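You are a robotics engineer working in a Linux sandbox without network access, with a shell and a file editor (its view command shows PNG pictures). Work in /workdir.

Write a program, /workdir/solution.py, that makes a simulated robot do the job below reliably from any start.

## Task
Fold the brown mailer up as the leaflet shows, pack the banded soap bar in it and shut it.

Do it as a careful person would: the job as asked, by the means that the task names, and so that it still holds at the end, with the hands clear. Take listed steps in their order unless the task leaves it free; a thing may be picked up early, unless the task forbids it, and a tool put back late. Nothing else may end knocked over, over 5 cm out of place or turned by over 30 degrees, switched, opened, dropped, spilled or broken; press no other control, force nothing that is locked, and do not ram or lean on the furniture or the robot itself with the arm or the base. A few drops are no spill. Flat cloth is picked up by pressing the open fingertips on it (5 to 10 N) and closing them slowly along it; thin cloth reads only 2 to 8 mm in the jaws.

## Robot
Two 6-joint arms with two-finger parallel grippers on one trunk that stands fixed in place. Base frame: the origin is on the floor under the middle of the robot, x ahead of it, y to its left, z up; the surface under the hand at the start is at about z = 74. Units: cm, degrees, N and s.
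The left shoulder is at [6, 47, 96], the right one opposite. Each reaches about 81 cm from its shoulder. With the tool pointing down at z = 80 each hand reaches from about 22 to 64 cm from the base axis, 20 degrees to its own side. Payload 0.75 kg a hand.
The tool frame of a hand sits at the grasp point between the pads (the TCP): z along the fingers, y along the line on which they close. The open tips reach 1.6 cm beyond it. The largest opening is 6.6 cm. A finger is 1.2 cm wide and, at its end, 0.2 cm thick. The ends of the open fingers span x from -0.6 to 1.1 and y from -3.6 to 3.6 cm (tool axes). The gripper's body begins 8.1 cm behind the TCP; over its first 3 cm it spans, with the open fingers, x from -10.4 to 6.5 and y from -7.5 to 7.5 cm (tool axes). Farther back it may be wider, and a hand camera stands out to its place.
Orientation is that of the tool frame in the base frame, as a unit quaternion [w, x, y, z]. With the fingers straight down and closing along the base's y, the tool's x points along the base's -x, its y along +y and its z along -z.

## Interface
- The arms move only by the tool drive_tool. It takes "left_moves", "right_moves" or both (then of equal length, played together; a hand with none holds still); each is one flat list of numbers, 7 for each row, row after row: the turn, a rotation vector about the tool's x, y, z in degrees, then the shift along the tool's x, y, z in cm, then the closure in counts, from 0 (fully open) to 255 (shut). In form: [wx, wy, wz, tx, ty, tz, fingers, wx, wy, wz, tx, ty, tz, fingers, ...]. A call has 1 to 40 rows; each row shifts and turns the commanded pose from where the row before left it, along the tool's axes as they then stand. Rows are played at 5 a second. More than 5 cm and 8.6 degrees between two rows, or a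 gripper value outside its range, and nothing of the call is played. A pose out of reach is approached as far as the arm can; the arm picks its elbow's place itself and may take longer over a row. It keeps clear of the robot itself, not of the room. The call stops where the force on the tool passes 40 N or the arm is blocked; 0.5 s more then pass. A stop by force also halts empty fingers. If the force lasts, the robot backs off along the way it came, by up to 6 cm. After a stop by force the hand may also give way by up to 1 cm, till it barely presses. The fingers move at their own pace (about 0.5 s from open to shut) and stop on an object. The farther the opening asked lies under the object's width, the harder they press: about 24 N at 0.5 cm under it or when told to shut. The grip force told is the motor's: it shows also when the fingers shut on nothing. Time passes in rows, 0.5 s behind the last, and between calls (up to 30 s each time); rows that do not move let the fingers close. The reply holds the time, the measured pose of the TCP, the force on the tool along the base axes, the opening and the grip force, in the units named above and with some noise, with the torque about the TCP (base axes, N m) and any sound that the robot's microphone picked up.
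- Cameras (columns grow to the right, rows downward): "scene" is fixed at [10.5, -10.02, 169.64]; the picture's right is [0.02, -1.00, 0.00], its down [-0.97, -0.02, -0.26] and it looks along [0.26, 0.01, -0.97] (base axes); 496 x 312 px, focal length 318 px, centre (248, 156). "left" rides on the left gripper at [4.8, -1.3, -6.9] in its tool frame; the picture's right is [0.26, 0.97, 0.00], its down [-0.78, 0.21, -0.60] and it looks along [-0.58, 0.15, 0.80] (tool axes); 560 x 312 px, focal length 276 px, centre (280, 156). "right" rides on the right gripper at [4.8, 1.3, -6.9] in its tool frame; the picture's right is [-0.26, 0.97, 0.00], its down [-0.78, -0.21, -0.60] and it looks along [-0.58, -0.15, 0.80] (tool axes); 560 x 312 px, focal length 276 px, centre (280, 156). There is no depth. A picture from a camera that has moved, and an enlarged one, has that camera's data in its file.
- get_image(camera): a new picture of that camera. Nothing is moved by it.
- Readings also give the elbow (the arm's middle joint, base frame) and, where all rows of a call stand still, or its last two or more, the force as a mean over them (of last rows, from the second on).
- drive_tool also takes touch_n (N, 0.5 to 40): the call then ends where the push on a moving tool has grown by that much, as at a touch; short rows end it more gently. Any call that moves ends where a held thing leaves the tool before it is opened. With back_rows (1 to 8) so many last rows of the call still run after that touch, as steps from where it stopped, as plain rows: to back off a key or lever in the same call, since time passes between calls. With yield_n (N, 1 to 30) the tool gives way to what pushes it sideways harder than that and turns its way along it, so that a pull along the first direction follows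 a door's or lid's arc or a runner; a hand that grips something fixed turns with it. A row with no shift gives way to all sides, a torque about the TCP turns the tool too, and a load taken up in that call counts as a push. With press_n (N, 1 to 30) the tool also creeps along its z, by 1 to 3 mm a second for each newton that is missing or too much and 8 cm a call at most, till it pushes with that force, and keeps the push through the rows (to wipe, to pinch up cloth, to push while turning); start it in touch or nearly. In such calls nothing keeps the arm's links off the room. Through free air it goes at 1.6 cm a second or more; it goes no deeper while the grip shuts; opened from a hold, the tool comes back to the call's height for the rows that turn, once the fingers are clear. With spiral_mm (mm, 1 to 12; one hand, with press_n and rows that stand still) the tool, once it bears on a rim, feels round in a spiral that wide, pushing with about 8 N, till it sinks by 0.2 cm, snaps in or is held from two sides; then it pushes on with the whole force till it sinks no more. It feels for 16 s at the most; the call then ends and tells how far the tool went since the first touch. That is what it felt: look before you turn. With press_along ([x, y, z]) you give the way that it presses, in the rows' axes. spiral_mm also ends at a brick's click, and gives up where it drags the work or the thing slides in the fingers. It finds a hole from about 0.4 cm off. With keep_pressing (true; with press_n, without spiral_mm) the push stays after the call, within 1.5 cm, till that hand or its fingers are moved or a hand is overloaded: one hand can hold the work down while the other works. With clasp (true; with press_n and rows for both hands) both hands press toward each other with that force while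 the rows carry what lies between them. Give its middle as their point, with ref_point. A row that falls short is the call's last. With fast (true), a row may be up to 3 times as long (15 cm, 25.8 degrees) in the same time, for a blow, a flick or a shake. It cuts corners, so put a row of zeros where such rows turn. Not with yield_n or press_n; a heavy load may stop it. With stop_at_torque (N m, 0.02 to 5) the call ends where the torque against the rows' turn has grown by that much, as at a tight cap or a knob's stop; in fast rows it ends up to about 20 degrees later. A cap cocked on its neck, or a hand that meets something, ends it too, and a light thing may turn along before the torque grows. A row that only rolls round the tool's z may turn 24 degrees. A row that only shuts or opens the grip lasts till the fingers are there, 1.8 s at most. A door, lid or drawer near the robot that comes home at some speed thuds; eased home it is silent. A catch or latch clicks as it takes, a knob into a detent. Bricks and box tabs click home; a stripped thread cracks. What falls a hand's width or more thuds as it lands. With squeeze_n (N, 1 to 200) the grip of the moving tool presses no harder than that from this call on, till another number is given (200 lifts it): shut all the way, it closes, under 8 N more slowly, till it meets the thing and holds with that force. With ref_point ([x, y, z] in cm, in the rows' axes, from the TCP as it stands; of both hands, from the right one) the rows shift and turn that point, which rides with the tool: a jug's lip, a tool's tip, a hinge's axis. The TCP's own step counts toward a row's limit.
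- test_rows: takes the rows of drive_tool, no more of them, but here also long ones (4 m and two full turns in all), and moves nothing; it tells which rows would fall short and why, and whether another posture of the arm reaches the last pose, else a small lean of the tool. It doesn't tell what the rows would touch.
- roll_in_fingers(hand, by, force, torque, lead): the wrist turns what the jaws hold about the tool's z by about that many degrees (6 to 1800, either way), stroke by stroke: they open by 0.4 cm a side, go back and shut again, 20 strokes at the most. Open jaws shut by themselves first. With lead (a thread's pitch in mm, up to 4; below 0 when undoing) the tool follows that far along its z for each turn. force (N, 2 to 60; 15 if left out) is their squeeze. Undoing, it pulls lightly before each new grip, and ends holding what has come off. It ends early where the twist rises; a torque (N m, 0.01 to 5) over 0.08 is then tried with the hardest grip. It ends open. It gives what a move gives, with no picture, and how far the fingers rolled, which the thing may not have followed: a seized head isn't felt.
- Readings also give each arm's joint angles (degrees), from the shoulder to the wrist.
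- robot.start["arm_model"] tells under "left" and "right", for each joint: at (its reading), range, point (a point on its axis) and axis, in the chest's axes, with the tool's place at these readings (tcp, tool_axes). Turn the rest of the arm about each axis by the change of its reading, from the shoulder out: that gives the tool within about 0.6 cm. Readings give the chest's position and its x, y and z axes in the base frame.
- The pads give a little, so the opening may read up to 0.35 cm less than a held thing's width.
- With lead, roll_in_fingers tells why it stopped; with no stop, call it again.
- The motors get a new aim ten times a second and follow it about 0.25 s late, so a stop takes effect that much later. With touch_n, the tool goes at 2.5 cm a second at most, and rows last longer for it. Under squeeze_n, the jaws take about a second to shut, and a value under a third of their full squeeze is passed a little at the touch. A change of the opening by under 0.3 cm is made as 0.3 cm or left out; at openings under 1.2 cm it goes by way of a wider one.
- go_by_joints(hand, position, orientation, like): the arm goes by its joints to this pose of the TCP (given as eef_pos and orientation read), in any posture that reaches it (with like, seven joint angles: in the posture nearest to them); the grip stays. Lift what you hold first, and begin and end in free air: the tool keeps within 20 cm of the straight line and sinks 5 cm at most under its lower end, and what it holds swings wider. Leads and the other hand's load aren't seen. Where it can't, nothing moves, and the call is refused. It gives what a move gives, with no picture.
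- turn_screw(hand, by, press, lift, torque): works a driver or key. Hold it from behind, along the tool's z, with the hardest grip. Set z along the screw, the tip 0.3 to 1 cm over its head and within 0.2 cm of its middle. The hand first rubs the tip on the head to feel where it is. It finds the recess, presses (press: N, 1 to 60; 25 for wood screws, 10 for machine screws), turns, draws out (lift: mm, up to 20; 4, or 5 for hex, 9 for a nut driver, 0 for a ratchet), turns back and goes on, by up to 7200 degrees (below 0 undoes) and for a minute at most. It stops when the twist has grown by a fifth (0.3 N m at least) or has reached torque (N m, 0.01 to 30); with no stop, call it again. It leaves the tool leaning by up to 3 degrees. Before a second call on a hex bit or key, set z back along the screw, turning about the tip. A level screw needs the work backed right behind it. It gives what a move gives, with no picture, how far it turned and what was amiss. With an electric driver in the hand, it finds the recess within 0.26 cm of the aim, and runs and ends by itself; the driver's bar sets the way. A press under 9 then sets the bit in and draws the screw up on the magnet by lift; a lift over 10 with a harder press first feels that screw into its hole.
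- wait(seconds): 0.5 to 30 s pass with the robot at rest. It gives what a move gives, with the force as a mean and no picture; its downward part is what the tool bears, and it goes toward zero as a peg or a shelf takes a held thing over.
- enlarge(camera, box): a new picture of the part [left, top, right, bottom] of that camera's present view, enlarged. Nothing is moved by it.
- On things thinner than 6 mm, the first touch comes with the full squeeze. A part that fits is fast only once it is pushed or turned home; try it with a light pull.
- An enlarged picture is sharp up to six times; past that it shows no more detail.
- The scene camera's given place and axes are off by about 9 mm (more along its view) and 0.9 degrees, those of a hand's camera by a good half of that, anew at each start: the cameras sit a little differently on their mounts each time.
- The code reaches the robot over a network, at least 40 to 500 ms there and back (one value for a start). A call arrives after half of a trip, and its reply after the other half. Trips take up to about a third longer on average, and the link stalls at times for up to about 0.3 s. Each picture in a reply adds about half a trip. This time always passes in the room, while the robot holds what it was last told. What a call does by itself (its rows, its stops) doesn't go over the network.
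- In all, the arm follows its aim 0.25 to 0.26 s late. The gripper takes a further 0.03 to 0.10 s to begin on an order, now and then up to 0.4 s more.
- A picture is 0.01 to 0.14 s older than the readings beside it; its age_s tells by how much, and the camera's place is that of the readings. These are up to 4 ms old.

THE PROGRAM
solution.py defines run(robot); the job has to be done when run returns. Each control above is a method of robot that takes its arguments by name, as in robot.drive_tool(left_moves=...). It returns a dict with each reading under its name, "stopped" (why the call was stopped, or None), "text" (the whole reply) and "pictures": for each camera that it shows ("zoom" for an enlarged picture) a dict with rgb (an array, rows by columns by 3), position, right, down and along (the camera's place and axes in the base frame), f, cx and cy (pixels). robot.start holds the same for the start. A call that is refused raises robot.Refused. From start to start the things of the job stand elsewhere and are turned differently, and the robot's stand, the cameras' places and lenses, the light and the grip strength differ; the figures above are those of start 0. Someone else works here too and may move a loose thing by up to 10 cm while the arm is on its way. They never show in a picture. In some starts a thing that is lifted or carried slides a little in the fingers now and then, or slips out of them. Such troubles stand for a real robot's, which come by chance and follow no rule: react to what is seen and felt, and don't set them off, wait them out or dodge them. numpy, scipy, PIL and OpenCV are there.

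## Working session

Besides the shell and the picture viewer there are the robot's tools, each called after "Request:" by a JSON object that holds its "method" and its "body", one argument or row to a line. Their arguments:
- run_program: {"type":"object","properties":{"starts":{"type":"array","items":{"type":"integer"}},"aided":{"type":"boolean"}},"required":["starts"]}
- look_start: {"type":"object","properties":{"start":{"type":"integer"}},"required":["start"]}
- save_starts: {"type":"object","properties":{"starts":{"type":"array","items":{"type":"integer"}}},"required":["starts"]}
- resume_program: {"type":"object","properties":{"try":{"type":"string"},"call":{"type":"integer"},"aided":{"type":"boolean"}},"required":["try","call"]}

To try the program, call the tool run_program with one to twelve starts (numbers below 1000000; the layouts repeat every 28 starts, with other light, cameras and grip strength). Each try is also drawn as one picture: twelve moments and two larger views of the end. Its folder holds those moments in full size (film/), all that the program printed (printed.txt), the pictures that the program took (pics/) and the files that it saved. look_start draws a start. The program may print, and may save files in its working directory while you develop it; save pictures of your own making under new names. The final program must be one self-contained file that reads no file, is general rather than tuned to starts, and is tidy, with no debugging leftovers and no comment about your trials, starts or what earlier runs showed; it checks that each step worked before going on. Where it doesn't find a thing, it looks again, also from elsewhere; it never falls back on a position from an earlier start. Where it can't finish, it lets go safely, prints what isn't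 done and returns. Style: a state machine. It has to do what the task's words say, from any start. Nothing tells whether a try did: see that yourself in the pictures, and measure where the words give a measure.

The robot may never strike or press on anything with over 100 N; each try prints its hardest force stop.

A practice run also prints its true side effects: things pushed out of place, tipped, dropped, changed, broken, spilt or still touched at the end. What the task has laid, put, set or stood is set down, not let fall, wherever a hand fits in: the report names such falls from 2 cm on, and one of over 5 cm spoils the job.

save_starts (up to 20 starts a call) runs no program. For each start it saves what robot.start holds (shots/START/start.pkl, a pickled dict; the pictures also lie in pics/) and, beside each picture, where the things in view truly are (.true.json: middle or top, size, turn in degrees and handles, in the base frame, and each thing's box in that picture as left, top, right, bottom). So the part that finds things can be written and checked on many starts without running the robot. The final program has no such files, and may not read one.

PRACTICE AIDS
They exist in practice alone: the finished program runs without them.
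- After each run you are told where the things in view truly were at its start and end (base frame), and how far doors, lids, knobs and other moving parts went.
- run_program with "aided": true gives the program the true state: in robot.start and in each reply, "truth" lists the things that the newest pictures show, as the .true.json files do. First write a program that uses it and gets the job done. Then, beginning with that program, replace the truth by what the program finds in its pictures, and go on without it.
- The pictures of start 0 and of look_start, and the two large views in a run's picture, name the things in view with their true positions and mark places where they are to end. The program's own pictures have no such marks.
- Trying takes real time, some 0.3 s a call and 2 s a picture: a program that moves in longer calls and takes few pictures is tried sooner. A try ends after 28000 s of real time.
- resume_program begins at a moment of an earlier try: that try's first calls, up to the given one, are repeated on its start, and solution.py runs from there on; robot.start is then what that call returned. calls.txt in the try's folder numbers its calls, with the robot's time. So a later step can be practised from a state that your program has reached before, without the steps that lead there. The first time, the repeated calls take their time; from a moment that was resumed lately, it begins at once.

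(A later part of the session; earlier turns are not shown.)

Request:
{"method": "run_program", "body": {
  "starts": [432,433,434,436,437,438,439,440,441,442,491,503]
}}

```text
start 432: the program ran to its end; ended at 1240 s after 596 calls; force stops 0; side effects: none; picture: runs/155_start432/film.png
truly, at the start (base frame, cm): brown mailer middle [32.5, 1.7, 74.1], turned -110.0 degrees; banded soap bar middle [37.0, -28.6, 75.5], turned 2.0 degrees; brown mailer inside top [32.8, 1.5, 74.3], turned -110.0 degrees; brown mailer left outer wall middle [36.4, 12.6, 74.1], turned to -0.0 degrees (shut 90.0, open 0.0); brown mailer back wall middle [39.9, -1.0, 74.1], turned to -0.0 degrees (shut 90.0, open 0.0); brown mailer left back ear middle [43.4, 9.1, 74.1], turned to 0.0 degrees (shut 90.0, open 0.0); brown mailer front wall middle [25.1, 4.4, 74.1], turned to 0.0 degrees (shut 90.0, open 0.0); brown mailer left wall top middle [37.5, 15.5, 74.1], turned to -0.0 degrees (shut 90.0, open 0.0); brown mailer left front ear middle [28.8, 14.4, 74.1], turned to -0.0 degrees (shut 90.0, open 0.0); brown mailer left inner wall middle [38.5, 18.3, 74.1], turned to -0.0 degrees (shut 90.0, open 0.0); brown mailer right back ear middle [36.1, -11.1, 74.1], turned to 0.0 degrees (shut 90.0, open 0.0); brown mailer right lid wing middle [43.9, -12.8, 74.1], turned to 0.0 degrees (shut 90.0, open 0.0); guest soap middle [38.8, -37.0, 76.7], turned -88.0 degrees; brown mailer right inner wall middle [26.4, -15.0, 74.1], turned to -0.0 degrees (shut 90.0, open 0.0); guest soap middle [32.8, -37.0, 76.7], turned -92.0 degrees; brown mailer lid middle [47.2, -3.7, 74.1], turned to -0.0 degrees (shut 90.0, open 0.0)
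truly, at the end (base frame, cm): guest soap middle [32.8, -37.0, 76.7], turned -92.0 degrees; guest soap middle [26.8, -37.0, 76.7], turned -87.0 degrees; guest soap middle [38.8, -37.0, 76.7], turned -88.0 degrees; guest soap middle [44.8, -37.0, 76.7], turned -93.0 degrees; brown mailer right wall top middle [33.4, -12.1, 79.7], turned to 80.6 degrees (shut 90.0, open 0.0); brown mailer right outer wall middle [33.4, -12.4, 76.9], turned to 89.6 degrees (shut 90.0, open 0.0); brown mailer right inner wall middle [33.4, -11.7, 77.1], turned to 98.5 degrees (shut 90.0, open 0.0); brown mailer left wall top middle [33.1, 5.0, 79.7], turned to 83.0 degrees (shut 90.0, open 0.0); brown mailer left outer wall middle [33.1, 5.3, 76.9], turned to 89.5 degrees (shut 90.0, open 0.0); brown mailer lid middle [33.3, -3.5, 79.4], turned to 91.5 degrees (shut 90.0, open 0.0); brown mailer left inner wall middle [33.1, 4.6, 77.1], turned to 96.2 degrees (shut 90.0, open 0.0); brown mailer tuck flap middle [28.3, -3.6, 76.8], turned to 88.0 degrees (shut 90.0, open 0.0); brown mailer front wall middle [28.0, -3.6, 76.9], turned to 89.3 degrees (shut 90.0, open 0.0); brown mailer back wall middle [38.3, -3.5, 76.9], turned to 91.2 degrees (shut 90.0, open 0.0); washcloth middle [34.1, -57.7, 76.0], its own corners [[35.4, -57.5, 74.5], [42.8, -65.9, 74.5], [22.0, -57.0, 74.5], [34.5, -43.8, 74.6]], 40% lying open
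truly, parts that move: brown mailer left outer wall turns from 90 (shut) to 0 (open) degrees: -0 at the start, -0 to 90.5 on the way, 89.5 at the end; brown mailer back wall turns from 90 (shut) to 0 (open) degrees: -0 at the start, -0 to 148.4 on the way, 91.2 at the end; brown mailer left back ear turns from 90 (shut) to 0 (open) degrees: 0 at the start, -28.1 to 139.9 on the way, 89.5 at the end; brown mailer front wall turns from 90 (shut) to 0 (open) degrees: 0 at the start, 0 to 137.6 on the way, 89.3 at the end; brown mailer left wall top turns from 90 (shut) to 0 (open) degrees: -0 at the start, -0 to 97.8 on the way, 83 at the end; brown mailer left front ear turns from 90 (shut) to 0 (open) degrees: -0 at the start, -5.9 to 149.9 on the way, 89.4 at the end; brown mailer left inner wall turns from 90 (shut) to 0 (open) degrees: -0 at the start, -0 to 110.7 on the way, 96.2 at the end; brown mailer right back ear turns from 90 (shut) to 0 (open) degrees: 0 at the start, -28.1 to 141.8 on the way, 89.5 at the end
lift the front wall: not yet done
the soap bar is packed and the mailer is shut

start 433: the program ran to its end; ended at 1142 s after 568 calls; force stops 0; side effects: none; picture: runs/155_start433/film.png
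truly, at the start (base frame, cm): brown mailer middle [38.1, 3.2, 74.1], turned -74.0 degrees; banded soap bar middle [32.0, -28.3, 75.5], turned -173.0 degrees; brown mailer inside top [38.5, 3.3, 74.3], turned -74.0 degrees; brown mailer right front ear middle [33.7, -9.3, 74.1], turned to -0.0 degrees (shut 90.0, open 0.0); brown mailer front wall middle [30.6, 0.9, 74.1], turned to 0.0 degrees (shut 90.0, open 0.0); brown mailer left front ear middle [27.7, 11.3, 74.1], turned to -0.0 degrees (shut 90.0, open 0.0); brown mailer right inner wall middle [43.1, -13.8, 74.1], turned to -0.0 degrees (shut 90.0, open 0.0); brown mailer right wall top middle [42.3, -10.9, 74.1], turned to -0.0 degrees (shut 90.0, open 0.0); brown mailer left outer wall middle [34.9, 14.3, 74.1], turned to -0.0 degrees (shut 90.0, open 0.0); brown mailer right outer wall middle [41.4, -8.0, 74.1], turned to -0.0 degrees (shut 90.0, open 0.0); guest soap middle [32.8, -37.0, 76.7], turned -92.0 degrees; brown mailer left wall top middle [34.0, 17.2, 74.1], turned to -0.0 degrees (shut 90.0, open 0.0); guest soap middle [26.8, -37.0, 76.7], turned -87.0 degrees; guest soap middle [38.8, -37.0, 76.7], turned -88.0 degrees; brown mailer left inner wall middle [33.2, 20.1, 74.1], turned to -0.0 degrees (shut 90.0, open 0.0); brown mailer left back ear middle [42.6, 15.6, 74.1], turned to 0.0 degrees (shut 90.0, open 0.0)
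truly, at the end (base frame, cm): guest soap middle [32.8, -37.0, 76.7], turned -92.0 degrees; guest soap middle [26.8, -37.0, 76.7], turned -87.0 degrees; guest soap middle [38.8, -37.0, 76.7], turned -88.0 degrees; guest soap middle [44.8, -37.0, 76.7], turned -93.0 degrees; brown mailer right wall top middle [32.9, -11.9, 79.7], turned to 79.9 degrees (shut 90.0, open 0.0); brown mailer right outer wall middle [32.9, -12.3, 76.9], turned to 89.6 degrees (shut 90.0, open 0.0); brown mailer right inner wall middle [32.9, -11.6, 77.1], turned to 99.3 degrees (shut 90.0, open 0.0); brown mailer left wall top middle [33.0, 5.1, 79.7], turned to 80.7 degrees (shut 90.0, open 0.0); brown mailer left outer wall middle [33.0, 5.4, 76.9], turned to 89.6 degrees (shut 90.0, open 0.0); brown mailer left inner wall middle [33.0, 4.7, 77.1], turned to 98.4 degrees (shut 90.0, open 0.0); brown mailer lid middle [33.0, -3.4, 79.4], turned to 91.4 degrees (shut 90.0, open 0.0); brown mailer left lid wing middle [33.1, 4.1, 77.4], turned to 94.3 degrees (shut 90.0, open 0.0); brown mailer tuck flap middle [28.1, -3.4, 76.8], turned to 88.1 degrees (shut 90.0, open 0.0); brown mailer front wall middle [27.8, -3.4, 76.9], turned to 89.2 degrees (shut 90.0, open 0.0); brown mailer back wall middle [38.1, -3.5, 76.9], turned to 91.2 degrees (shut 90.0, open 0.0); washcloth middle [34.1, -57.7, 76.0], its own corners [[35.4, -57.5, 74.5], [42.8, -65.9, 74.5], [22.0, -57.0, 74.5], [34.5, -43.8, 74.6]], 40% lying open
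truly, parts that move: brown mailer right front ear turns from 90 (shut) to 0 (open) degrees: -0 at the start, -4.6 to 152.1 on the way, 89.4 at the end; brown mailer front wall turns from 90 (shut) to 0 (open) degrees: 0 at the start, 0 to 136.9 on the way, 89.2 at the end; brown mailer left front ear turns from 90 (shut) to 0 (open) degrees: -0 at the start, -4.6 to 148.5 on the way, 89.4 at the end; brown mailer right inner wall turns from 90 (shut) to 0 (open) degrees: -0 at the start, -0 to 109.7 on the way, 99.3 at the end; brown mailer right wall top turns from 90 (shut) to 0 (open) degrees: -0 at the start, -0.3 to 98.7 on the way, 79.9 at the end; brown mailer left outer wall turns from 90 (shut) to 0 (open) degrees: -0 at the start, -0 to 90.5 on the way, 89.6 at the end; brown mailer right outer wall turns from 90 (shut) to 0 (open) degrees: -0 at the start, -0.1 to 90.5 on the way, 89.6 at the end; brown mailer left wall top turns from 90 (shut) to 0 (open) degrees: -0 at the start, -0 to 97 on the way, 80.7 at the end
the soap bar is packed and the mailer is shut

start 434: the program ran to its end; ended at 1205 s after 606 calls; force stops 0; side effects: none; picture: runs/155_start434/film.png
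truly, at the start (base frame, cm): brown mailer middle [29.1, -5.3, 74.1], turned -105.0 degrees; banded soap bar middle [37.7, -26.8, 75.5], turned 29.0 degrees; brown mailer inside top [29.4, -5.4, 74.3], turned -105.0 degrees; guest soap middle [32.8, -37.0, 76.7], turned -92.0 degrees; guest soap middle [38.8, -37.0, 76.7], turned -88.0 degrees; brown mailer left back ear middle [39.3, 3.2, 74.1], turned to 0.0 degrees (shut 90.0, open 0.0); brown mailer left outer wall middle [32.0, 6.0, 74.1], turned to -0.0 degrees (shut 90.0, open 0.0); guest soap middle [26.8, -37.0, 76.7], turned -87.0 degrees; brown mailer left wall top middle [32.8, 8.9, 74.1], turned to -0.0 degrees (shut 90.0, open 0.0); brown mailer back wall middle [36.7, -7.3, 74.1], turned to -0.0 degrees (shut 90.0, open 0.0); guest soap middle [44.8, -37.0, 76.7], turned -93.0 degrees; brown mailer left inner wall middle [33.5, 11.8, 74.1], turned to -0.0 degrees (shut 90.0, open 0.0); brown mailer right back ear middle [33.9, -17.6, 74.1], turned to 0.0 degrees (shut 90.0, open 0.0); brown mailer left lid wing middle [46.7, 0.2, 74.1], turned to 0.0 degrees (shut 90.0, open 0.0); brown mailer left front ear middle [24.3, 7.1, 74.1], turned to -0.0 degrees (shut 90.0, open 0.0); brown mailer right inner wall middle [24.6, -22.4, 74.1], turned to -0.0 degrees (shut 90.0, open 0.0)
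truly, at the end (base frame, cm): guest soap middle [32.8, -37.0, 76.7], turned -92.0 degrees; guest soap middle [26.8, -37.0, 76.7], turned -87.0 degrees; guest soap middle [38.8, -37.0, 76.7], turned -88.0 degrees; guest soap middle [44.8, -37.0, 76.7], turned -93.0 degrees; brown mailer right wall top middle [33.0, -12.2, 79.7], turned to 80.5 degrees (shut 90.0, open 0.0); brown mailer right outer wall middle [33.0, -12.6, 76.9], turned to 89.6 degrees (shut 90.0, open 0.0); brown mailer right inner wall middle [33.0, -11.8, 77.1], turned to 98.6 degrees (shut 90.0, open 0.0); brown mailer left wall top middle [32.9, 4.8, 79.7], turned to 79.7 degrees (shut 90.0, open 0.0); brown mailer left outer wall middle [32.9, 5.1, 76.9], turned to 89.6 degrees (shut 90.0, open 0.0); brown mailer left inner wall middle [32.9, 4.4, 77.1], turned to 99.4 degrees (shut 90.0, open 0.0); brown mailer lid middle [33.0, -3.7, 79.4], turned to 91.4 degrees (shut 90.0, open 0.0); brown mailer front wall middle [27.8, -3.7, 76.9], turned to 89.2 degrees (shut 90.0, open 0.0); brown mailer tuck flap middle [28.1, -3.7, 76.8], turned to 88.1 degrees (shut 90.0, open 0.0); brown mailer back wall middle [38.0, -3.7, 76.9], turned to 91.3 degrees (shut 90.0, open 0.0); washcloth middle [34.1, -57.7, 76.0], its own corners [[35.4, -57.5, 74.5], [42.8, -65.9, 74.5], [22.0, -57.0, 74.5], [34.5, -43.8, 74.6]], 40% lying open
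truly, parts that move: brown mailer left back ear turns from 90 (shut) to 0 (open) degrees: 0 at the start, -27.2 to 141.4 on the way, 89.5 at the end; brown mailer left outer wall turns from 90 (shut) to 0 (open) degrees: -0 at the start, -0 to 90.5 on the way, 89.6 at the end; brown mailer left wall top turns from 90 (shut) to 0 (open) degrees: -0 at the start, -0 to 96.1 on the way, 79.7 at the end; brown mailer back wall turns from 90 (shut) to 0 (open) degrees: -0 at the start, -0 to 147.6 on the way, 91.3 at the end; brown mailer left inner wall turns from 90 (shut) to 0 (open) degrees: -0 at the start, -0 to 110.8 on the way, 99.4 at the end; brown mailer right back ear turns from 90 (shut) to 0 (open) degrees: 0 at the start, -27.2 to 139.2 on the way, 89.5 at the end; brown mailer left lid wing turns from 90 (shut) to 0 (open) degrees: 0 at the start, -0.5 to 165.4 on the way, 94.3 at the end; brown mailer left front ear turns from 90 (shut) to 0 (open) degrees: -0 at the start, -10.9 to 150.6 on the way, 89.4 at the end
lift the front wall: not yet done
the soap bar is packed and the mailer is shut

start 436: the program ran to its end; ended at 1269 s after 571 calls; force stops 0; side effects: none; picture: runs/155_start436/film.png
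truly, at the start (base frame, cm): brown mailer middle [34.7, 1.7, 74.1], turned -61.0 degrees; banded soap bar middle [49.6, -24.3, 75.5], turned -3.0 degrees; brown mailer inside top [35.1, 1.9, 74.3], turned -61.0 degrees; brown mailer left outer wall middle [29.2, 11.9, 74.1], turned to -0.0 degrees (shut 90.0, open 0.0); brown mailer back wall middle [41.7, 5.5, 74.1], turned to -0.0 degrees (shut 90.0, open 0.0); brown mailer left back ear middle [36.4, 14.8, 74.1], turned to 0.0 degrees (shut 90.0, open 0.0); brown mailer left wall top middle [27.7, 14.6, 74.1], turned to -0.0 degrees (shut 90.0, open 0.0); brown mailer front wall middle [27.8, -2.1, 74.1], turned to 0.0 degrees (shut 90.0, open 0.0); brown mailer left front ear middle [22.8, 7.4, 74.1], turned to -0.0 degrees (shut 90.0, open 0.0); guest soap middle [32.8, -37.0, 76.7], turned -92.0 degrees; brown mailer right front ear middle [33.1, -11.4, 74.1], turned to -0.0 degrees (shut 90.0, open 0.0); guest soap middle [38.8, -37.0, 76.7], turned -88.0 degrees; brown mailer left inner wall middle [26.3, 17.2, 74.1], turned to -0.0 degrees (shut 90.0, open 0.0); brown mailer right inner wall middle [43.2, -13.8, 74.1], turned to -0.0 degrees (shut 90.0, open 0.0); brown mailer right wall top middle [41.8, -11.2, 74.1], turned to -0.0 degrees (shut 90.0, open 0.0); brown mailer left lid wing middle [43.9, 17.7, 74.1], turned to 0.0 degrees (shut 90.0, open 0.0)
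truly, at the end (base frame, cm): brown mailer middle [31.8, -3.4, 74.1], turned -90.0 degrees; guest soap middle [32.8, -37.0, 76.7], turned -92.0 degrees; guest soap middle [26.8, -37.0, 76.7], turned -87.0 degrees; guest soap middle [38.8, -37.0, 76.7], turned -88.0 degrees; guest soap middle [44.8, -37.0, 76.7], turned -93.0 degrees; brown mailer right wall top middle [31.8, -11.9, 79.7], turned to 79.9 degrees (shut 90.0, open 0.0); brown mailer right outer wall middle [31.8, -12.3, 76.9], turned to 89.6 degrees (shut 90.0, open 0.0); brown mailer right inner wall middle [31.8, -11.6, 77.1], turned to 99.3 degrees (shut 90.0, open 0.0); brown mailer left wall top middle [31.7, 5.1, 79.7], turned to 81.5 degrees (shut 90.0, open 0.0); brown mailer left outer wall middle [31.7, 5.4, 76.9], turned to 89.5 degrees (shut 90.0, open 0.0); brown mailer left inner wall middle [31.7, 4.7, 77.1], turned to 97.7 degrees (shut 90.0, open 0.0); brown mailer left lid wing middle [31.8, 4.1, 77.4], turned to 94.1 degrees (shut 90.0, open 0.0); brown mailer lid middle [31.8, -3.4, 79.4], turned to 91.3 degrees (shut 90.0, open 0.0); brown mailer tuck flap middle [26.9, -3.4, 76.8], turned to 88.2 degrees (shut 90.0, open 0.0); brown mailer front wall middle [26.6, -3.4, 76.9], turned to 89.1 degrees (shut 90.0, open 0.0); brown mailer back wall middle [36.9, -3.4, 76.9], turned to 91.3 degrees (shut 90.0, open 0.0)
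truly, parts that move: brown mailer left outer wall turns from 90 (shut) to 0 (open) degrees: -0 at the start, -0 to 90.5 on the way, 89.5 at the end; brown mailer back wall turns from 90 (shut) to 0 (open) degrees: -0 at the start, -0 to 149.7 on the way, 91.3 at the end; brown mailer left back ear turns from 90 (shut) to 0 (open) degrees: 0 at the start, -33.9 to 138.2 on the way, 89.5 at the end; brown mailer left wall top turns from 90 (shut) to 0 (open) degrees: -0 at the start, -0 to 97.9 on the way, 81.5 at the end; brown mailer front wall turns from 90 (shut) to 0 (open) degrees: 0 at the start, 0 to 137.1 on the way, 89.1 at the end; brown mailer left front ear turns from 90 (shut) to 0 (open) degrees: -0 at the start, -4.9 to 146.6 on the way, 89.4 at the end; brown mailer right front ear turns from 90 (shut) to 0 (open) degrees: -0 at the start, -4.9 to 148.5 on the way, 89.4 at the end; brown mailer left inner wall turns from 90 (shut) to 0 (open) degrees: -0 at the start, -0 to 110.4 on the way, 97.7 at the end
the soap bar is packed and the mailer is shut

start 437: the program ran to its end; ended at 1283 s after 565 calls; force stops 0; side effects: none; picture: runs/155_start437/film.png
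truly, at the start (base frame, cm): brown mailer middle [35.0, -3.7, 74.1], turned -66.0 degrees; banded soap bar middle [40.7, -26.8, 75.5], turned 7.0 degrees; brown mailer inside top [35.3, -3.5, 74.3], turned -66.0 degrees; guest soap middle [38.8, -37.0, 76.7], turned -88.0 degrees; guest soap middle [44.8, -37.0, 76.7], turned -93.0 degrees; guest soap middle [32.8, -37.0, 76.7], turned -92.0 degrees; guest soap middle [26.8, -37.0, 76.7], turned -87.0 degrees; brown mailer right inner wall middle [42.2, -19.8, 74.1], turned to -0.0 degrees (shut 90.0, open 0.0); brown mailer right wall top middle [40.9, -17.1, 74.1], turned to -0.0 degrees (shut 90.0, open 0.0); washcloth middle [34.1, -57.7, 76.0], its own corners [[35.4, -57.5, 74.5], [42.8, -65.9, 74.5], [22.0, -57.0, 74.5], [34.5, -43.8, 74.6]], 40% lying open; brown mailer right front ear middle [32.3, -16.7, 74.1], turned to -0.0 degrees (shut 90.0, open 0.0); brown mailer right outer wall middle [39.7, -14.3, 74.1], turned to -0.0 degrees (shut 90.0, open 0.0); brown mailer left outer wall middle [30.2, 6.9, 74.1], turned to -0.0 degrees (shut 90.0, open 0.0); brown mailer left front ear middle [23.5, 2.9, 74.1], turned to -0.0 degrees (shut 90.0, open 0.0); brown mailer left wall top middle [29.0, 9.7, 74.1], turned to -0.0 degrees (shut 90.0, open 0.0); brown mailer front wall middle [27.8, -6.9, 74.1], turned to 0.0 degrees (shut 90.0, open 0.0)
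truly, at the end (base frame, cm): brown mailer middle [32.4, -3.6, 74.1], turned -89.0 degrees; guest soap middle [32.8, -37.0, 76.7], turned -92.0 degrees; guest soap middle [26.8, -37.0, 76.7], turned -87.0 degrees; guest soap middle [38.8, -37.0, 76.7], turned -88.0 degrees; brown mailer right wall top middle [32.6, -12.1, 79.7], turned to 80.0 degrees (shut 90.0, open 0.0); guest soap middle [44.8, -37.0, 76.7], turned -93.0 degrees; brown mailer right outer wall middle [32.6, -12.5, 76.9], turned to 89.6 degrees (shut 90.0, open 0.0); brown mailer right inner wall middle [32.6, -11.8, 77.1], turned to 99.2 degrees (shut 90.0, open 0.0); brown mailer left wall top middle [32.3, 4.9, 79.7], turned to 81.1 degrees (shut 90.0, open 0.0); brown mailer left outer wall middle [32.3, 5.2, 76.9], turned to 89.6 degrees (shut 90.0, open 0.0); brown mailer left inner wall middle [32.3, 4.5, 77.1], turned to 98.1 degrees (shut 90.0, open 0.0); brown mailer lid middle [32.5, -3.6, 79.4], turned to 91.3 degrees (shut 90.0, open 0.0); brown mailer front wall middle [27.3, -3.7, 76.9], turned to 89.1 degrees (shut 90.0, open 0.0); brown mailer tuck flap middle [27.6, -3.7, 76.8], turned to 88.2 degrees (shut 90.0, open 0.0); brown mailer back wall middle [37.5, -3.5, 76.9], turned to 91.3 degrees (shut 90.0, open 0.0); washcloth middle [34.1, -57.7, 76.0], its own corners [[35.4, -57.5, 74.5], [42.8, -65.9, 74.5], [22.0, -57.0, 74.5], [34.5, -43.8, 74.6]], 40% lying open
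truly, parts that move: brown mailer right inner wall turns from 90 (shut) to 0 (open) degrees: -0 at the start, -0 to 111.6 on the way, 99.2 at the end; brown mailer right wall top turns from 90 (shut) to 0 (open) degrees: -0 at the start, -0.3 to 98.6 on the way, 80 at the end; brown mailer right front ear turns from 90 (shut) to 0 (open) degrees: -0 at the start, -8.9 to 144.9 on the way, 89.4 at the end; brown mailer right outer wall turns from 90 (shut) to 0 (open) degrees: -0 at the start, -0.2 to 90.5 on the way, 89.6 at the end; brown mailer left outer wall turns from 90 (shut) to 0 (open) degrees: -0 at the start, -0 to 90.5 on the way, 89.6 at the end; brown mailer left front ear turns from 90 (shut) to 0 (open) degrees: -0 at the start, -8.9 to 151.2 on the way, 89.4 at the end; brown mailer left wall top turns from 90 (shut) to 0 (open) degrees: -0 at the start, -0 to 97.9 on the way, 81.1 at the end; brown mailer front wall turns from 90 (shut) to 0 (open) degrees: 0 at the start, 0 to 139 on the way, 89.1 at the end
the soap bar is packed and the mailer is shut

start 438: the program ran to its end; ended at 1223 s after 561 calls; force stops 0; side effects: none; picture: runs/155_start438/film.png
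truly, at the start (base frame, cm): brown mailer middle [33.6, -6.5, 74.1], turned -97.0 degrees; banded soap bar middle [28.1, -30.0, 75.5], turned -179.0 degrees; brown mailer inside top [34.0, -6.5, 74.3], turned -97.0 degrees; guest soap middle [38.8, -42.0, 76.7], turned -88.0 degrees; guest soap middle [32.8, -42.0, 76.7], turned -92.0 degrees; guest soap middle [44.8, -42.0, 76.7], turned -93.0 degrees; guest soap middle [26.8, -42.0, 76.7], turned -87.0 degrees; brown mailer right inner wall middle [31.5, -24.1, 74.1], turned to -0.0 degrees (shut 90.0, open 0.0); brown mailer right wall top middle [31.9, -21.1, 74.1], turned to -0.0 degrees (shut 90.0, open 0.0); brown mailer left outer wall middle [35.0, 5.0, 74.1], turned to -0.0 degrees (shut 90.0, open 0.0); brown mailer left wall top middle [35.3, 8.1, 74.1], turned to -0.0 degrees (shut 90.0, open 0.0); brown mailer right back ear middle [40.0, -18.1, 74.1], turned to 0.0 degrees (shut 90.0, open 0.0); brown mailer right outer wall middle [32.2, -18.0, 74.1], turned to -0.0 degrees (shut 90.0, open 0.0); brown mailer left back ear middle [42.6, 3.3, 74.1], turned to 0.0 degrees (shut 90.0, open 0.0); brown mailer left front ear middle [27.1, 5.1, 74.1], turned to -0.0 degrees (shut 90.0, open 0.0); brown mailer left inner wall middle [35.7, 11.1, 74.1], turned to -0.0 degrees (shut 90.0, open 0.0)
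truly, at the end (base frame, cm): guest soap middle [32.8, -42.0, 76.7], turned -92.0 degrees; guest soap middle [26.8, -42.0, 76.7], turned -87.0 degrees; guest soap middle [38.8, -42.0, 76.7], turned -88.0 degrees; guest soap middle [44.8, -42.0, 76.7], turned -93.0 degrees; brown mailer right wall top middle [32.6, -15.6, 79.7], turned to 80.8 degrees (shut 90.0, open 0.0); brown mailer right outer wall middle [32.6, -15.9, 76.9], turned to 89.6 degrees (shut 90.0, open 0.0); brown mailer right inner wall middle [32.6, -15.2, 77.1], turned to 98.4 degrees (shut 90.0, open 0.0); brown mailer left wall top middle [32.5, 1.5, 79.7], turned to 81.6 degrees (shut 90.0, open 0.0); brown mailer left outer wall middle [32.5, 1.8, 76.9], turned to 89.5 degrees (shut 90.0, open 0.0); brown mailer left inner wall middle [32.5, 1.1, 77.1], turned to 97.5 degrees (shut 90.0, open 0.0); brown mailer lid middle [32.5, -7.1, 79.4], turned to 91.3 degrees (shut 90.0, open 0.0); brown mailer tuck flap middle [27.6, -7.1, 76.8], turned to 88.2 degrees (shut 90.0, open 0.0); brown mailer front wall middle [27.3, -7.1, 76.9], turned to 89.1 degrees (shut 90.0, open 0.0); brown mailer back wall middle [37.6, -7.0, 76.9], turned to 91.4 degrees (shut 90.0, open 0.0); washcloth middle [34.1, -62.7, 76.0], its own corners [[35.4, -62.5, 74.5], [42.9, -70.9, 74.5], [22.1, -62.0, 74.5], [34.6, -48.8, 74.6]], 40% lying open
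truly, parts that move: brown mailer right inner wall turns from 90 (shut) to 0 (open) degrees: -0 at the start, -0 to 110.5 on the way, 98.4 at the end; brown mailer right wall top turns from 90 (shut) to 0 (open) degrees: -0 at the start, -0.3 to 98.2 on the way, 80.8 at the end; brown mailer left outer wall turns from 90 (shut) to 0 (open) degrees: -0 at the start, -0 to 90.5 on the way, 89.5 at the end; brown mailer left wall top turns from 90 (shut) to 0 (open) degrees: -0 at the start, -0 to 98.2 on the way, 81.6 at the end; brown mailer right back ear turns from 90 (shut) to 0 (open) degrees: 0 at the start, -30.8 to 140.9 on the way, 89.5 at the end; brown mailer right outer wall turns from 90 (shut) to 0 (open) degrees: -0 at the start, -0.2 to 90.5 on the way, 89.6 at the end; brown mailer left back ear turns from 90 (shut) to 0 (open) degrees: 0 at the start, -30.8 to 136.9 on the way, 89.5 at the end; brown mailer left front ear turns from 90 (shut) to 0 (open) degrees: -0 at the start, -11.7 to 149 on the way, 89.4 at the end
lift the front wall: not yet done
the soap bar is packed and the mailer is shut

start 439: the program ran to its end; ended at 1224 s after 595 calls; force stops 0; side effects: none; picture: runs/155_start439/film.png
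truly, at the start (base frame, cm): brown mailer middle [31.2, -3.2, 74.1], turned -108.0 degrees; banded soap bar middle [28.0, -33.4, 75.5], turned -4.0 degrees; brown mailer inside top [31.6, -3.3, 74.3], turned -108.0 degrees; guest soap middle [32.8, -42.0, 76.7], turned -92.0 degrees; guest soap middle [38.8, -42.0, 76.7], turned -88.0 degrees; guest soap middle [26.8, -42.0, 76.7], turned -87.0 degrees; guest soap middle [44.8, -42.0, 76.7], turned -93.0 degrees; brown mailer right inner wall middle [25.7, -20.0, 74.1], turned to -0.0 degrees (shut 90.0, open 0.0); brown mailer right back ear middle [35.2, -15.8, 74.1], turned to 0.0 degrees (shut 90.0, open 0.0); brown mailer right wall top middle [26.6, -17.2, 74.1], turned to -0.0 degrees (shut 90.0, open 0.0); brown mailer right lid wing middle [43.1, -17.3, 74.1], turned to 0.0 degrees (shut 90.0, open 0.0); brown mailer right outer wall middle [27.6, -14.3, 74.1], turned to -0.0 degrees (shut 90.0, open 0.0); brown mailer front wall middle [23.7, -0.8, 74.1], turned to 0.0 degrees (shut 90.0, open 0.0); brown mailer left front ear middle [27.1, 9.4, 74.1], turned to -0.0 degrees (shut 90.0, open 0.0); brown mailer left outer wall middle [34.8, 7.8, 74.1], turned to -0.0 degrees (shut 90.0, open 0.0); brown mailer right front ear middle [20.5, -11.0, 74.1], turned to -0.0 degrees (shut 90.0, open 0.0)
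truly, at the end (base frame, cm): guest soap middle [32.8, -42.0, 76.7], turned -92.0 degrees; guest soap middle [26.8, -42.0, 76.7], turned -87.0 degrees; guest soap middle [38.8, -42.0, 76.7], turned -88.0 degrees; brown mailer right wall top middle [31.6, -15.6, 79.7], turned to 80.3 degrees (shut 90.0, open 0.0); guest soap middle [44.8, -42.0, 76.7], turned -93.0 degrees; brown mailer right outer wall middle [31.6, -15.9, 76.9], turned to 89.6 degrees (shut 90.0, open 0.0); brown mailer right inner wall middle [31.6, -15.2, 77.1], turned to 98.9 degrees (shut 90.0, open 0.0); brown mailer right lid wing middle [31.6, -14.7, 77.4], turned to 92.7 degrees (shut 90.0, open 0.0); brown mailer left wall top middle [31.6, 1.5, 79.7], turned to 81.2 degrees (shut 90.0, open 0.0); brown mailer left outer wall middle [31.6, 1.8, 76.9], turned to 89.6 degrees (shut 90.0, open 0.0); brown mailer left inner wall middle [31.6, 1.1, 77.1], turned to 98.0 degrees (shut 90.0, open 0.0); brown mailer lid middle [31.6, -7.1, 79.4], turned to 91.4 degrees (shut 90.0, open 0.0); brown mailer tuck flap middle [26.7, -7.0, 76.8], turned to 88.2 degrees (shut 90.0, open 0.0); brown mailer front wall middle [26.4, -7.0, 76.9], turned to 89.2 degrees (shut 90.0, open 0.0); brown mailer back wall middle [36.7, -7.1, 76.9], turned to 91.3 degrees (shut 90.0, open 0.0); washcloth middle [34.1, -62.7, 76.0], its own corners [[35.4, -62.5, 74.5], [42.8, -70.9, 74.5], [22.0, -62.0, 74.5], [34.5, -48.8, 74.6]], 40% lying open
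truly, parts that move: brown mailer right inner wall turns from 90 (shut) to 0 (open) degrees: -0 at the start, -0 to 110.9 on the way, 98.9 at the end; brown mailer right back ear turns from 90 (shut) to 0 (open) degrees: 0 at the start, -27.8 to 138.4 on the way, 89.5 at the end; brown mailer right wall top turns from 90 (shut) to 0 (open) degrees: -0 at the start, -0.3 to 98.7 on the way, 80.3 at the end; brown mailer right lid wing turns from 90 (shut) to 0 (open) degrees: 0 at the start, -0.1 to 162.8 on the way, 92.7 at the end; brown mailer right outer wall turns from 90 (shut) to 0 (open) degrees: -0 at the start, -0.1 to 90.5 on the way, 89.6 at the end; brown mailer front wall turns from 90 (shut) to 0 (open) degrees: 0 at the start, 0 to 140.4 on the way, 89.2 at the end; brown mailer left front ear turns from 90 (shut) to 0 (open) degrees: -0 at the start, -11.8 to 148.8 on the way, 89.4 at the end; brown mailer left outer wall turns from 90 (shut) to 0 (open) degrees: -0 at the start, -0 to 90.5 on the way, 89.6 at the end
lift the front wall: not yet done
the soap bar is packed and the mailer is shut

start 440: the program ran to its end; ended at 1244 s after 584 calls; force stops 0; side effects: none; picture: runs/155_start440/film.png
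truly, at the start (base frame, cm): brown mailer middle [34.3, 3.7, 74.1], turned -61.0 degrees; banded soap bar middle [31.9, -23.7, 75.5], turned -14.0 degrees; brown mailer inside top [34.7, 3.9, 74.3], turned -61.0 degrees; guest soap middle [38.8, -32.0, 76.7], turned -88.0 degrees; guest soap middle [32.8, -32.0, 76.7], turned -92.0 degrees; brown mailer right inner wall middle [43.0, -11.8, 74.1], turned to -0.0 degrees (shut 90.0, open 0.0); guest soap middle [44.8, -32.0, 76.7], turned -93.0 degrees; brown mailer right front ear middle [32.8, -9.5, 74.1], turned to -0.0 degrees (shut 90.0, open 0.0); brown mailer right wall top middle [41.5, -9.1, 74.1], turned to -0.0 degrees (shut 90.0, open 0.0); guest soap middle [26.8, -32.0, 76.7], turned -87.0 degrees; brown mailer right outer wall middle [40.0, -6.4, 74.1], turned to -0.0 degrees (shut 90.0, open 0.0); brown mailer left outer wall middle [28.7, 13.8, 74.1], turned to -0.0 degrees (shut 90.0, open 0.0); brown mailer left back ear middle [35.9, 16.8, 74.1], turned to 0.0 degrees (shut 90.0, open 0.0); brown mailer left wall top middle [27.2, 16.5, 74.1], turned to -0.0 degrees (shut 90.0, open 0.0); brown mailer left inner wall middle [25.7, 19.1, 74.1], turned to -0.0 degrees (shut 90.0, open 0.0); brown mailer back wall middle [41.3, 7.5, 74.1], turned to -0.0 degrees (shut 90.0, open 0.0)
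truly, at the end (base frame, cm): guest soap middle [32.8, -32.0, 76.7], turned -92.0 degrees; guest soap middle [26.8, -32.0, 76.7], turned -87.0 degrees; guest soap middle [38.8, -32.0, 76.7], turned -88.0 degrees; guest soap middle [44.8, -32.0, 76.7], turned -93.0 degrees; brown mailer right wall top middle [32.2, -10.2, 79.7], turned to 80.7 degrees (shut 90.0, open 0.0); brown mailer right outer wall middle [32.2, -10.5, 76.9], turned to 89.6 degrees (shut 90.0, open 0.0); brown mailer right inner wall middle [32.1, -9.8, 77.1], turned to 98.4 degrees (shut 90.0, open 0.0); brown mailer right lid wing middle [32.2, -9.3, 77.4], turned to 92.6 degrees (shut 90.0, open 0.0); brown mailer left wall top middle [32.0, 6.9, 79.7], turned to 81.6 degrees (shut 90.0, open 0.0); brown mailer left outer wall middle [32.0, 7.2, 76.9], turned to 89.5 degrees (shut 90.0, open 0.0); brown mailer left inner wall middle [32.0, 6.5, 77.1], turned to 97.6 degrees (shut 90.0, open 0.0); brown mailer lid middle [32.1, -1.6, 79.4], turned to 91.4 degrees (shut 90.0, open 0.0); washcloth middle [34.1, -52.7, 76.0], its own corners [[35.4, -52.5, 74.5], [42.8, -60.9, 74.5], [22.0, -52.0, 74.5], [34.6, -38.8, 74.6]], 40% lying open; brown mailer front wall middle [26.9, -1.7, 76.9], turned to 89.2 degrees (shut 90.0, open 0.0); brown mailer back wall middle [37.1, -1.6, 76.9], turned to 91.2 degrees (shut 90.0, open 0.0)
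truly, parts that move: brown mailer right inner wall turns from 90 (shut) to 0 (open) degrees: -0 at the start, -0 to 111.4 on the way, 98.4 at the end; brown mailer right front ear turns from 90 (shut) to 0 (open) degrees: -0 at the start, -9.5 to 146.9 on the way, 89.4 at the end; brown mailer right wall top turns from 90 (shut) to 0 (open) degrees: -0 at the start, -0.3 to 98.4 on the way, 80.7 at the end; brown mailer right outer wall turns from 90 (shut) to 0 (open) degrees: -0 at the start, -0.2 to 90.5 on the way, 89.6 at the end; brown mailer left outer wall turns from 90 (shut) to 0 (open) degrees: -0 at the start, -0 to 90.5 on the way, 89.5 at the end; brown mailer left back ear turns from 90 (shut) to 0 (open) degrees: 0 at the start, -31.8 to 139.3 on the way, 89.5 at the end; brown mailer left wall top turns from 90 (shut) to 0 (open) degrees: -0 at the start, -0.1 to 98 on the way, 81.6 at the end; brown mailer left inner wall turns from 90 (shut) to 0 (open) degrees: -0 at the start, -0.1 to 110.1 on the way, 97.6 at the end
lift the front wall: not yet done
the soap bar is packed and the mailer is shut

start 441: the program ran to its end; ended at 1404 s after 626 calls; force stops 0; side effects: none; picture: runs/155_start441/film.png
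truly, at the start (base frame, cm): brown mailer middle [37.4, -2.8, 74.1], turned -92.0 degrees; banded soap bar middle [49.6, -25.0, 75.5], turned 17.0 degrees; brown mailer inside top [37.8, -2.8, 74.3], turned -92.0 degrees; guest soap middle [44.8, -37.0, 76.7], turned -93.0 degrees; guest soap middle [38.8, -37.0, 76.7], turned -88.0 degrees; guest soap middle [32.8, -37.0, 76.7], turned -92.0 degrees; brown mailer left outer wall middle [37.8, 8.8, 74.1], turned to -0.0 degrees (shut 90.0, open 0.0); brown mailer left front ear middle [30.1, 8.3, 74.1], turned to -0.0 degrees (shut 90.0, open 0.0); brown mailer left wall top middle [38.0, 11.9, 74.1], turned to -0.0 degrees (shut 90.0, open 0.0); brown mailer front wall middle [29.5, -2.4, 74.1], turned to 0.0 degrees (shut 90.0, open 0.0); brown mailer right inner wall middle [36.6, -20.5, 74.1], turned to -0.0 degrees (shut 90.0, open 0.0); brown mailer left inner wall middle [38.1, 14.9, 74.1], turned to -0.0 degrees (shut 90.0, open 0.0); brown mailer left back ear middle [45.6, 7.6, 74.1], turned to 0.0 degrees (shut 90.0, open 0.0); brown mailer right wall top middle [36.7, -17.5, 74.1], turned to -0.0 degrees (shut 90.0, open 0.0); guest soap middle [26.8, -37.0, 76.7], turned -87.0 degrees; brown mailer back wall middle [45.3, -3.1, 74.1], turned to -0.0 degrees (shut 90.0, open 0.0)
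truly, at the end (base frame, cm): guest soap middle [32.8, -37.0, 76.7], turned -92.0 degrees; guest soap middle [26.8, -37.0, 76.7], turned -87.0 degrees; guest soap middle [38.8, -37.0, 76.7], turned -88.0 degrees; guest soap middle [44.8, -37.0, 76.7], turned -93.0 degrees; brown mailer right wall top middle [31.9, -12.1, 79.7], turned to 81.2 degrees (shut 90.0, open 0.0); brown mailer right outer wall middle [31.9, -12.4, 76.9], turned to 89.6 degrees (shut 90.0, open 0.0); brown mailer right inner wall middle [31.9, -11.7, 77.1], turned to 98.0 degrees (shut 90.0, open 0.0); brown mailer left wall top middle [31.9, 5.0, 79.7], turned to 82.4 degrees (shut 90.0, open 0.0); brown mailer left outer wall middle [31.9, 5.3, 76.9], turned to 89.5 degrees (shut 90.0, open 0.0); brown mailer left inner wall middle [31.9, 4.6, 77.1], turned to 96.7 degrees (shut 90.0, open 0.0); brown mailer lid middle [31.9, -3.5, 79.4], turned to 91.5 degrees (shut 90.0, open 0.0); brown mailer tuck flap middle [27.0, -3.5, 76.8], turned to 88.0 degrees (shut 90.0, open 0.0); brown mailer front wall middle [26.7, -3.5, 76.9], turned to 89.3 degrees (shut 90.0, open 0.0); brown mailer back wall middle [37.0, -3.5, 76.9], turned to 91.2 degrees (shut 90.0, open 0.0); washcloth middle [34.1, -57.7, 76.0], its own corners [[35.4, -57.5, 74.5], [42.8, -65.9, 74.5], [22.0, -57.0, 74.5], [34.5, -43.8, 74.6]], 40% lying open
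truly, parts that move: brown mailer left outer wall turns from 90 (shut) to 0 (open) degrees: -0 at the start, -0 to 90.5 on the way, 89.5 at the end; brown mailer left front ear turns from 90 (shut) to 0 (open) degrees: -0 at the start, -7.2 to 147.9 on the way, 89.4 at the end; brown mailer left wall top turns from 90 (shut) to 0 (open) degrees: -0 at the start, -0 to 98.1 on the way, 82.4 at the end; brown mailer front wall turns from 90 (shut) to 0 (open) degrees: 0 at the start, 0 to 138.2 on the way, 89.3 at the end; brown mailer right inner wall turns from 90 (shut) to 0 (open) degrees: -0 at the start, -1.2 to 111.2 on the way, 98 at the end; brown mailer left inner wall turns from 90 (shut) to 0 (open) degrees: -0 at the start, -0.1 to 111.1 on the way, 96.7 at the end; brown mailer left back ear turns from 90 (shut) to 0 (open) degrees: 0 at the start, -31.3 to 140.9 on the way, 89.5 at the end; brown mailer right wall top turns from 90 (shut) to 0 (open) degrees: -0 at the start, -1.1 to 98.3 on the way, 81.2 at the end
pack the soap bar: the soap bar is not between the fingers
pack the soap bar: not yet done
the soap bar is packed and the mailer is shut

start 442: the program ran to its end; ended at 1275 s after 568 calls; force stops 0; side effects: none; picture: runs/155_start442/film.png
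truly, at the start (base frame, cm): brown mailer middle [31.2, -4.3, 74.1], turned -91.0 degrees; banded soap bar middle [44.9, -25.4, 75.5], turned 36.0 degrees; brown mailer inside top [31.6, -4.3, 74.3], turned -91.0 degrees; guest soap middle [44.8, -37.0, 76.7], turned -93.0 degrees; guest soap middle [38.8, -37.0, 76.7], turned -88.0 degrees; guest soap middle [32.8, -37.0, 76.7], turned -92.0 degrees; guest soap middle [26.8, -37.0, 76.7], turned -87.0 degrees; brown mailer left outer wall middle [31.3, 7.3, 74.1], turned to -0.0 degrees (shut 90.0, open 0.0); brown mailer left front ear middle [23.5, 6.6, 74.1], turned to -0.0 degrees (shut 90.0, open 0.0); brown mailer left wall top middle [31.3, 10.4, 74.1], turned to -0.0 degrees (shut 90.0, open 0.0); brown mailer right inner wall middle [30.9, -21.9, 74.1], turned to -0.0 degrees (shut 90.0, open 0.0); brown mailer left inner wall middle [31.4, 13.4, 74.1], turned to -0.0 degrees (shut 90.0, open 0.0); brown mailer front wall middle [23.3, -4.2, 74.1], turned to 0.0 degrees (shut 90.0, open 0.0); brown mailer left back ear middle [39.0, 6.4, 74.1], turned to 0.0 degrees (shut 90.0, open 0.0); washcloth middle [34.1, -57.7, 76.0], its own corners [[35.4, -57.5, 74.5], [42.9, -65.9, 74.5], [22.1, -57.0, 74.5], [34.6, -43.8, 74.6]], 40% lying open; brown mailer back wall middle [39.1, -4.4, 74.1], turned to -0.0 degrees (shut 90.0, open 0.0)
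truly, at the end (base frame, cm): guest soap middle [32.8, -37.0, 76.7], turned -92.0 degrees; guest soap middle [26.8, -37.0, 76.7], turned -87.0 degrees; guest soap middle [38.8, -37.0, 76.7], turned -88.0 degrees; brown mailer right wall top middle [32.8, -12.5, 79.7], turned to 81.2 degrees (shut 90.0, open 0.0); guest soap middle [44.8, -37.0, 76.7], turned -93.0 degrees; brown mailer right outer wall middle [32.8, -12.8, 76.9], turned to 89.6 degrees (shut 90.0, open 0.0); brown mailer right inner wall middle [32.8, -12.1, 77.1], turned to 98.0 degrees (shut 90.0, open 0.0); brown mailer right lid wing middle [32.9, -11.5, 77.4], turned to 95.3 degrees (shut 90.0, open 0.0); brown mailer left wall top middle [32.7, 4.6, 79.7], turned to 85.2 degrees (shut 90.0, open 0.0); brown mailer lid middle [32.8, -4.0, 79.4], turned to 91.3 degrees (shut 90.0, open 0.0); brown mailer left outer wall middle [32.7, 4.9, 76.9], turned to 89.5 degrees (shut 90.0, open 0.0); brown mailer left inner wall middle [32.7, 4.2, 77.0], turned to 94.0 degrees (shut 90.0, open 0.0); brown mailer tuck flap middle [27.9, -4.0, 76.8], turned to 88.2 degrees (shut 90.0, open 0.0); brown mailer front wall middle [27.6, -4.0, 76.9], turned to 89.1 degrees (shut 90.0, open 0.0); brown mailer back wall middle [37.8, -4.0, 76.9], turned to 91.3 degrees (shut 90.0, open 0.0); washcloth middle [34.1, -57.7, 76.0], its own corners [[35.4, -57.5, 74.5], [42.9, -65.9, 74.5], [22.1, -57.0, 74.5], [34.6, -43.8, 74.6]], 40% lying open
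truly, parts that move: brown mailer left outer wall turns from 90 (shut) to 0 (open) degrees: -0 at the start, -0 to 90.5 on the way, 89.5 at the end; brown mailer left front ear turns from 90 (shut) to 0 (open) degrees: -0 at the start, -11.5 to 145.9 on the way, 89.4 at the end; brown mailer left wall top turns from 90 (shut) to 0 (open) degrees: -0 at the start, -0 to 98 on the way, 85.2 at the end; brown mailer right inner wall turns from 90 (shut) to 0 (open) degrees: -0 at the start, -0 to 111.1 on the way, 98 at the end; brown mailer left inner wall turns from 90 (shut) to 0 (open) degrees: -0 at the start, -0 to 110.6 on the way, 94 at the end; brown mailer front wall turns from 90 (shut) to 0 (open) degrees: 0 at the start, 0 to 140.3 on the way, 89.1 at the end; brown mailer left back ear turns from 90 (shut) to 0 (open) degrees: 0 at the start, -32.1 to 139.9 on the way, 89.4 at the end; brown mailer back wall turns from 90 (shut) to 0 (open) degrees: -0 at the start, -0 to 149.3 on the way, 91.3 at the end
lift the front wall: not yet done
the soap bar is packed and the mailer is shut

start 491: the program ran to its end; ended at 1320 s after 575 calls; force stops 0; side effects: none; picture: runs/155_start491/film.png
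truly, at the start (base frame, cm): brown mailer middle [42.1, 7.3, 74.1], turned -63.0 degrees; banded soap bar middle [62.3, -13.3, 75.5], turned 25.0 degrees; brown mailer inside top [42.5, 7.5, 74.3], turned -63.0 degrees; brown mailer left wall top middle [35.5, 20.4, 74.1], turned to -0.0 degrees (shut 90.0, open 0.0); brown mailer left outer wall middle [36.9, 17.7, 74.1], turned to -0.0 degrees (shut 90.0, open 0.0); brown mailer left inner wall middle [34.1, 23.1, 74.1], turned to -0.0 degrees (shut 90.0, open 0.0); brown mailer left back ear middle [44.2, 20.4, 74.1], turned to 0.0 degrees (shut 90.0, open 0.0); brown mailer left front ear middle [30.4, 13.4, 74.1], turned to -0.0 degrees (shut 90.0, open 0.0); brown mailer front wall middle [35.1, 3.8, 74.1], turned to 0.0 degrees (shut 90.0, open 0.0); brown mailer back wall middle [49.2, 10.9, 74.1], turned to -0.0 degrees (shut 90.0, open 0.0); brown mailer left lid wing middle [51.7, 23.1, 74.1], turned to 0.0 degrees (shut 90.0, open 0.0); brown mailer lid middle [56.1, 14.4, 74.1], turned to -0.0 degrees (shut 90.0, open 0.0); brown mailer right outer wall middle [47.4, -3.0, 74.1], turned to -0.0 degrees (shut 90.0, open 0.0); brown mailer right back ear middle [53.9, 1.3, 74.1], turned to 0.0 degrees (shut 90.0, open 0.0); brown mailer right front ear middle [40.1, -5.7, 74.1], turned to -0.0 degrees (shut 90.0, open 0.0); brown mailer tuck flap middle [62.6, 17.8, 74.1], turned to -0.0 degrees (shut 90.0, open 0.0)
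truly, at the end (base frame, cm): brown mailer right wall top middle [34.3, -0.7, 79.7], turned to 81.5 degrees (shut 90.0, open 0.0); brown mailer left wall top middle [36.6, 16.2, 79.7], turned to 82.7 degrees (shut 90.0, open 0.0); brown mailer right outer wall middle [34.3, -1.0, 76.9], turned to 89.6 degrees (shut 90.0, open 0.0); brown mailer right inner wall middle [34.4, -0.3, 77.1], turned to 97.7 degrees (shut 90.0, open 0.0); brown mailer left outer wall middle [36.7, 16.6, 76.9], turned to 89.5 degrees (shut 90.0, open 0.0); brown mailer right lid wing middle [34.5, 0.2, 77.4], turned to 90.6 degrees (shut 90.0, open 0.0); brown mailer left inner wall middle [36.6, 15.9, 77.1], turned to 96.5 degrees (shut 90.0, open 0.0); brown mailer lid middle [35.5, 7.8, 79.4], turned to 91.3 degrees (shut 90.0, open 0.0); brown mailer back wall middle [40.5, 7.1, 76.9], turned to 91.3 degrees (shut 90.0, open 0.0); brown mailer front wall middle [30.3, 8.5, 76.9], turned to 89.1 degrees (shut 90.0, open 0.0); guest soap middle [66.3, -21.3, 76.7], turned -42.0 degrees; guest soap middle [70.6, -17.1, 76.7], turned -47.0 degrees; guest soap middle [74.8, -12.9, 76.7], turned -43.0 degrees
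truly, parts that move: brown mailer left wall top turns from 90 (shut) to 0 (open) degrees: -0 at the start, -0 to 97.8 on the way, 82.7 at the end; brown mailer left outer wall turns from 90 (shut) to 0 (open) degrees: -0 at the start, -0 to 90.5 on the way, 89.5 at the end; brown mailer left inner wall turns from 90 (shut) to 0 (open) degrees: -0 at the start, -0 to 109.4 on the way, 96.5 at the end; brown mailer left back ear turns from 90 (shut) to 0 (open) degrees: 0 at the start, -30.2 to 137.8 on the way, 89.5 at the end; brown mailer left front ear turns from 90 (shut) to 0 (open) degrees: -0 at the start, -11.5 to 149.1 on the way, 89.4 at the end; brown mailer front wall turns from 90 (shut) to 0 (open) degrees: 0 at the start, 0 to 140.2 on the way, 89.1 at the end; brown mailer back wall turns from 90 (shut) to 0 (open) degrees: -0 at the start, -0 to 148.8 on the way, 91.3 at the end; brown mailer left lid wing turns from 90 (shut) to 0 (open) degrees: 0 at the start, -1 to 165.6 on the way, 93.2 at the end
the soap bar is packed and the mailer is shut

start 503: the program ran to its end; ended at 1305 s after 625 calls; force stops 0; side effects: none; picture: runs/155_start503/film.png
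truly, at the start (base frame, cm): brown mailer middle [39.6, 7.7, 74.1], turned -55.0 degrees; banded soap bar middle [64.4, -12.1, 75.5], turned -128.0 degrees; brown mailer inside top [40.0, 7.9, 74.3], turned -55.0 degrees; brown mailer left outer wall middle [33.0, 17.2, 74.1], turned to -0.0 degrees (shut 90.0, open 0.0); brown mailer left front ear middle [27.1, 12.1, 74.1], turned to -0.0 degrees (shut 90.0, open 0.0); brown mailer left wall top middle [31.2, 19.7, 74.1], turned to -0.0 degrees (shut 90.0, open 0.0); brown mailer left inner wall middle [29.5, 22.2, 74.1], turned to -0.0 degrees (shut 90.0, open 0.0); brown mailer front wall middle [33.2, 3.2, 74.1], turned to 0.0 degrees (shut 90.0, open 0.0); brown mailer left back ear middle [39.9, 20.9, 74.1], turned to 0.0 degrees (shut 90.0, open 0.0); brown mailer back wall middle [46.1, 12.2, 74.1], turned to -0.0 degrees (shut 90.0, open 0.0); brown mailer left lid wing middle [47.0, 24.6, 74.1], turned to 0.0 degrees (shut 90.0, open 0.0); brown mailer right front ear middle [39.4, -5.6, 74.1], turned to -0.0 degrees (shut 90.0, open 0.0); brown mailer lid middle [52.5, 16.6, 74.1], turned to -0.0 degrees (shut 90.0, open 0.0); brown mailer right outer wall middle [46.2, -1.8, 74.1], turned to -0.0 degrees (shut 90.0, open 0.0); brown mailer right back ear middle [52.1, 3.3, 74.1], turned to 0.0 degrees (shut 90.0, open 0.0); brown mailer right wall top middle [48.0, -4.4, 74.1], turned to -0.0 degrees (shut 90.0, open 0.0)
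truly, at the end (base frame, cm): brown mailer right wall top middle [35.2, -1.4, 79.7], turned to 81.7 degrees (shut 90.0, open 0.0); brown mailer left wall top middle [37.4, 15.5, 79.7], turned to 80.6 degrees (shut 90.0, open 0.0); brown mailer right outer wall middle [35.1, -1.7, 76.9], turned to 89.5 degrees (shut 90.0, open 0.0); brown mailer right inner wall middle [35.2, -1.0, 77.1], turned to 97.5 degrees (shut 90.0, open 0.0); brown mailer left outer wall middle [37.5, 15.8, 76.9], turned to 89.6 degrees (shut 90.0, open 0.0); brown mailer right lid wing middle [35.4, -0.5, 77.4], turned to 91.2 degrees (shut 90.0, open 0.0); brown mailer left inner wall middle [37.4, 15.1, 77.1], turned to 98.6 degrees (shut 90.0, open 0.0); brown mailer lid middle [36.3, 7.1, 79.4], turned to 91.4 degrees (shut 90.0, open 0.0); brown mailer back wall middle [41.4, 6.4, 76.9], turned to 91.3 degrees (shut 90.0, open 0.0); guest soap middle [65.7, -21.7, 76.7], turned -36.0 degrees; brown mailer front wall middle [31.2, 7.7, 76.9], turned to 89.2 degrees (shut 90.0, open 0.0); guest soap middle [70.6, -17.1, 76.7], turned -47.0 degrees; mailer leaflet middle [77.7, 34.8, 87.3], turned -49.0 degrees; guest soap middle [74.8, -12.9, 76.7], turned -43.0 degrees
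truly, parts that move: brown mailer left outer wall turns from 90 (shut) to 0 (open) degrees: -0 at the start, -0 to 90.5 on the way, 89.6 at the end; brown mailer left front ear turns from 90 (shut) to 0 (open) degrees: -0 at the start, -8.7 to 150 on the way, 89.4 at the end; brown mailer left wall top turns from 90 (shut) to 0 (open) degrees: -0 at the start, -0 to 96.6 on the way, 80.6 at the end; brown mailer left inner wall turns from 90 (shut) to 0 (open) degrees: -0 at the start, -0 to 111.4 on the way, 98.6 at the end; brown mailer front wall turns from 90 (shut) to 0 (open) degrees: 0 at the start, 0 to 138.9 on the way, 89.2 at the end; brown mailer left back ear turns from 90 (shut) to 0 (open) degrees: 0 at the start, -25 to 143.5 on the way, 89.5 at the end; brown mailer back wall turns from 90 (shut) to 0 (open) degrees: -0 at the start, -0 to 146.9 on the way, 91.3 at the end; brown mailer left lid wing turns from 90 (shut) to 0 (open) degrees: 0 at the start, -0.7 to 164 on the way, 94.8 at the end
the soap bar is packed and the mailer is shut
```

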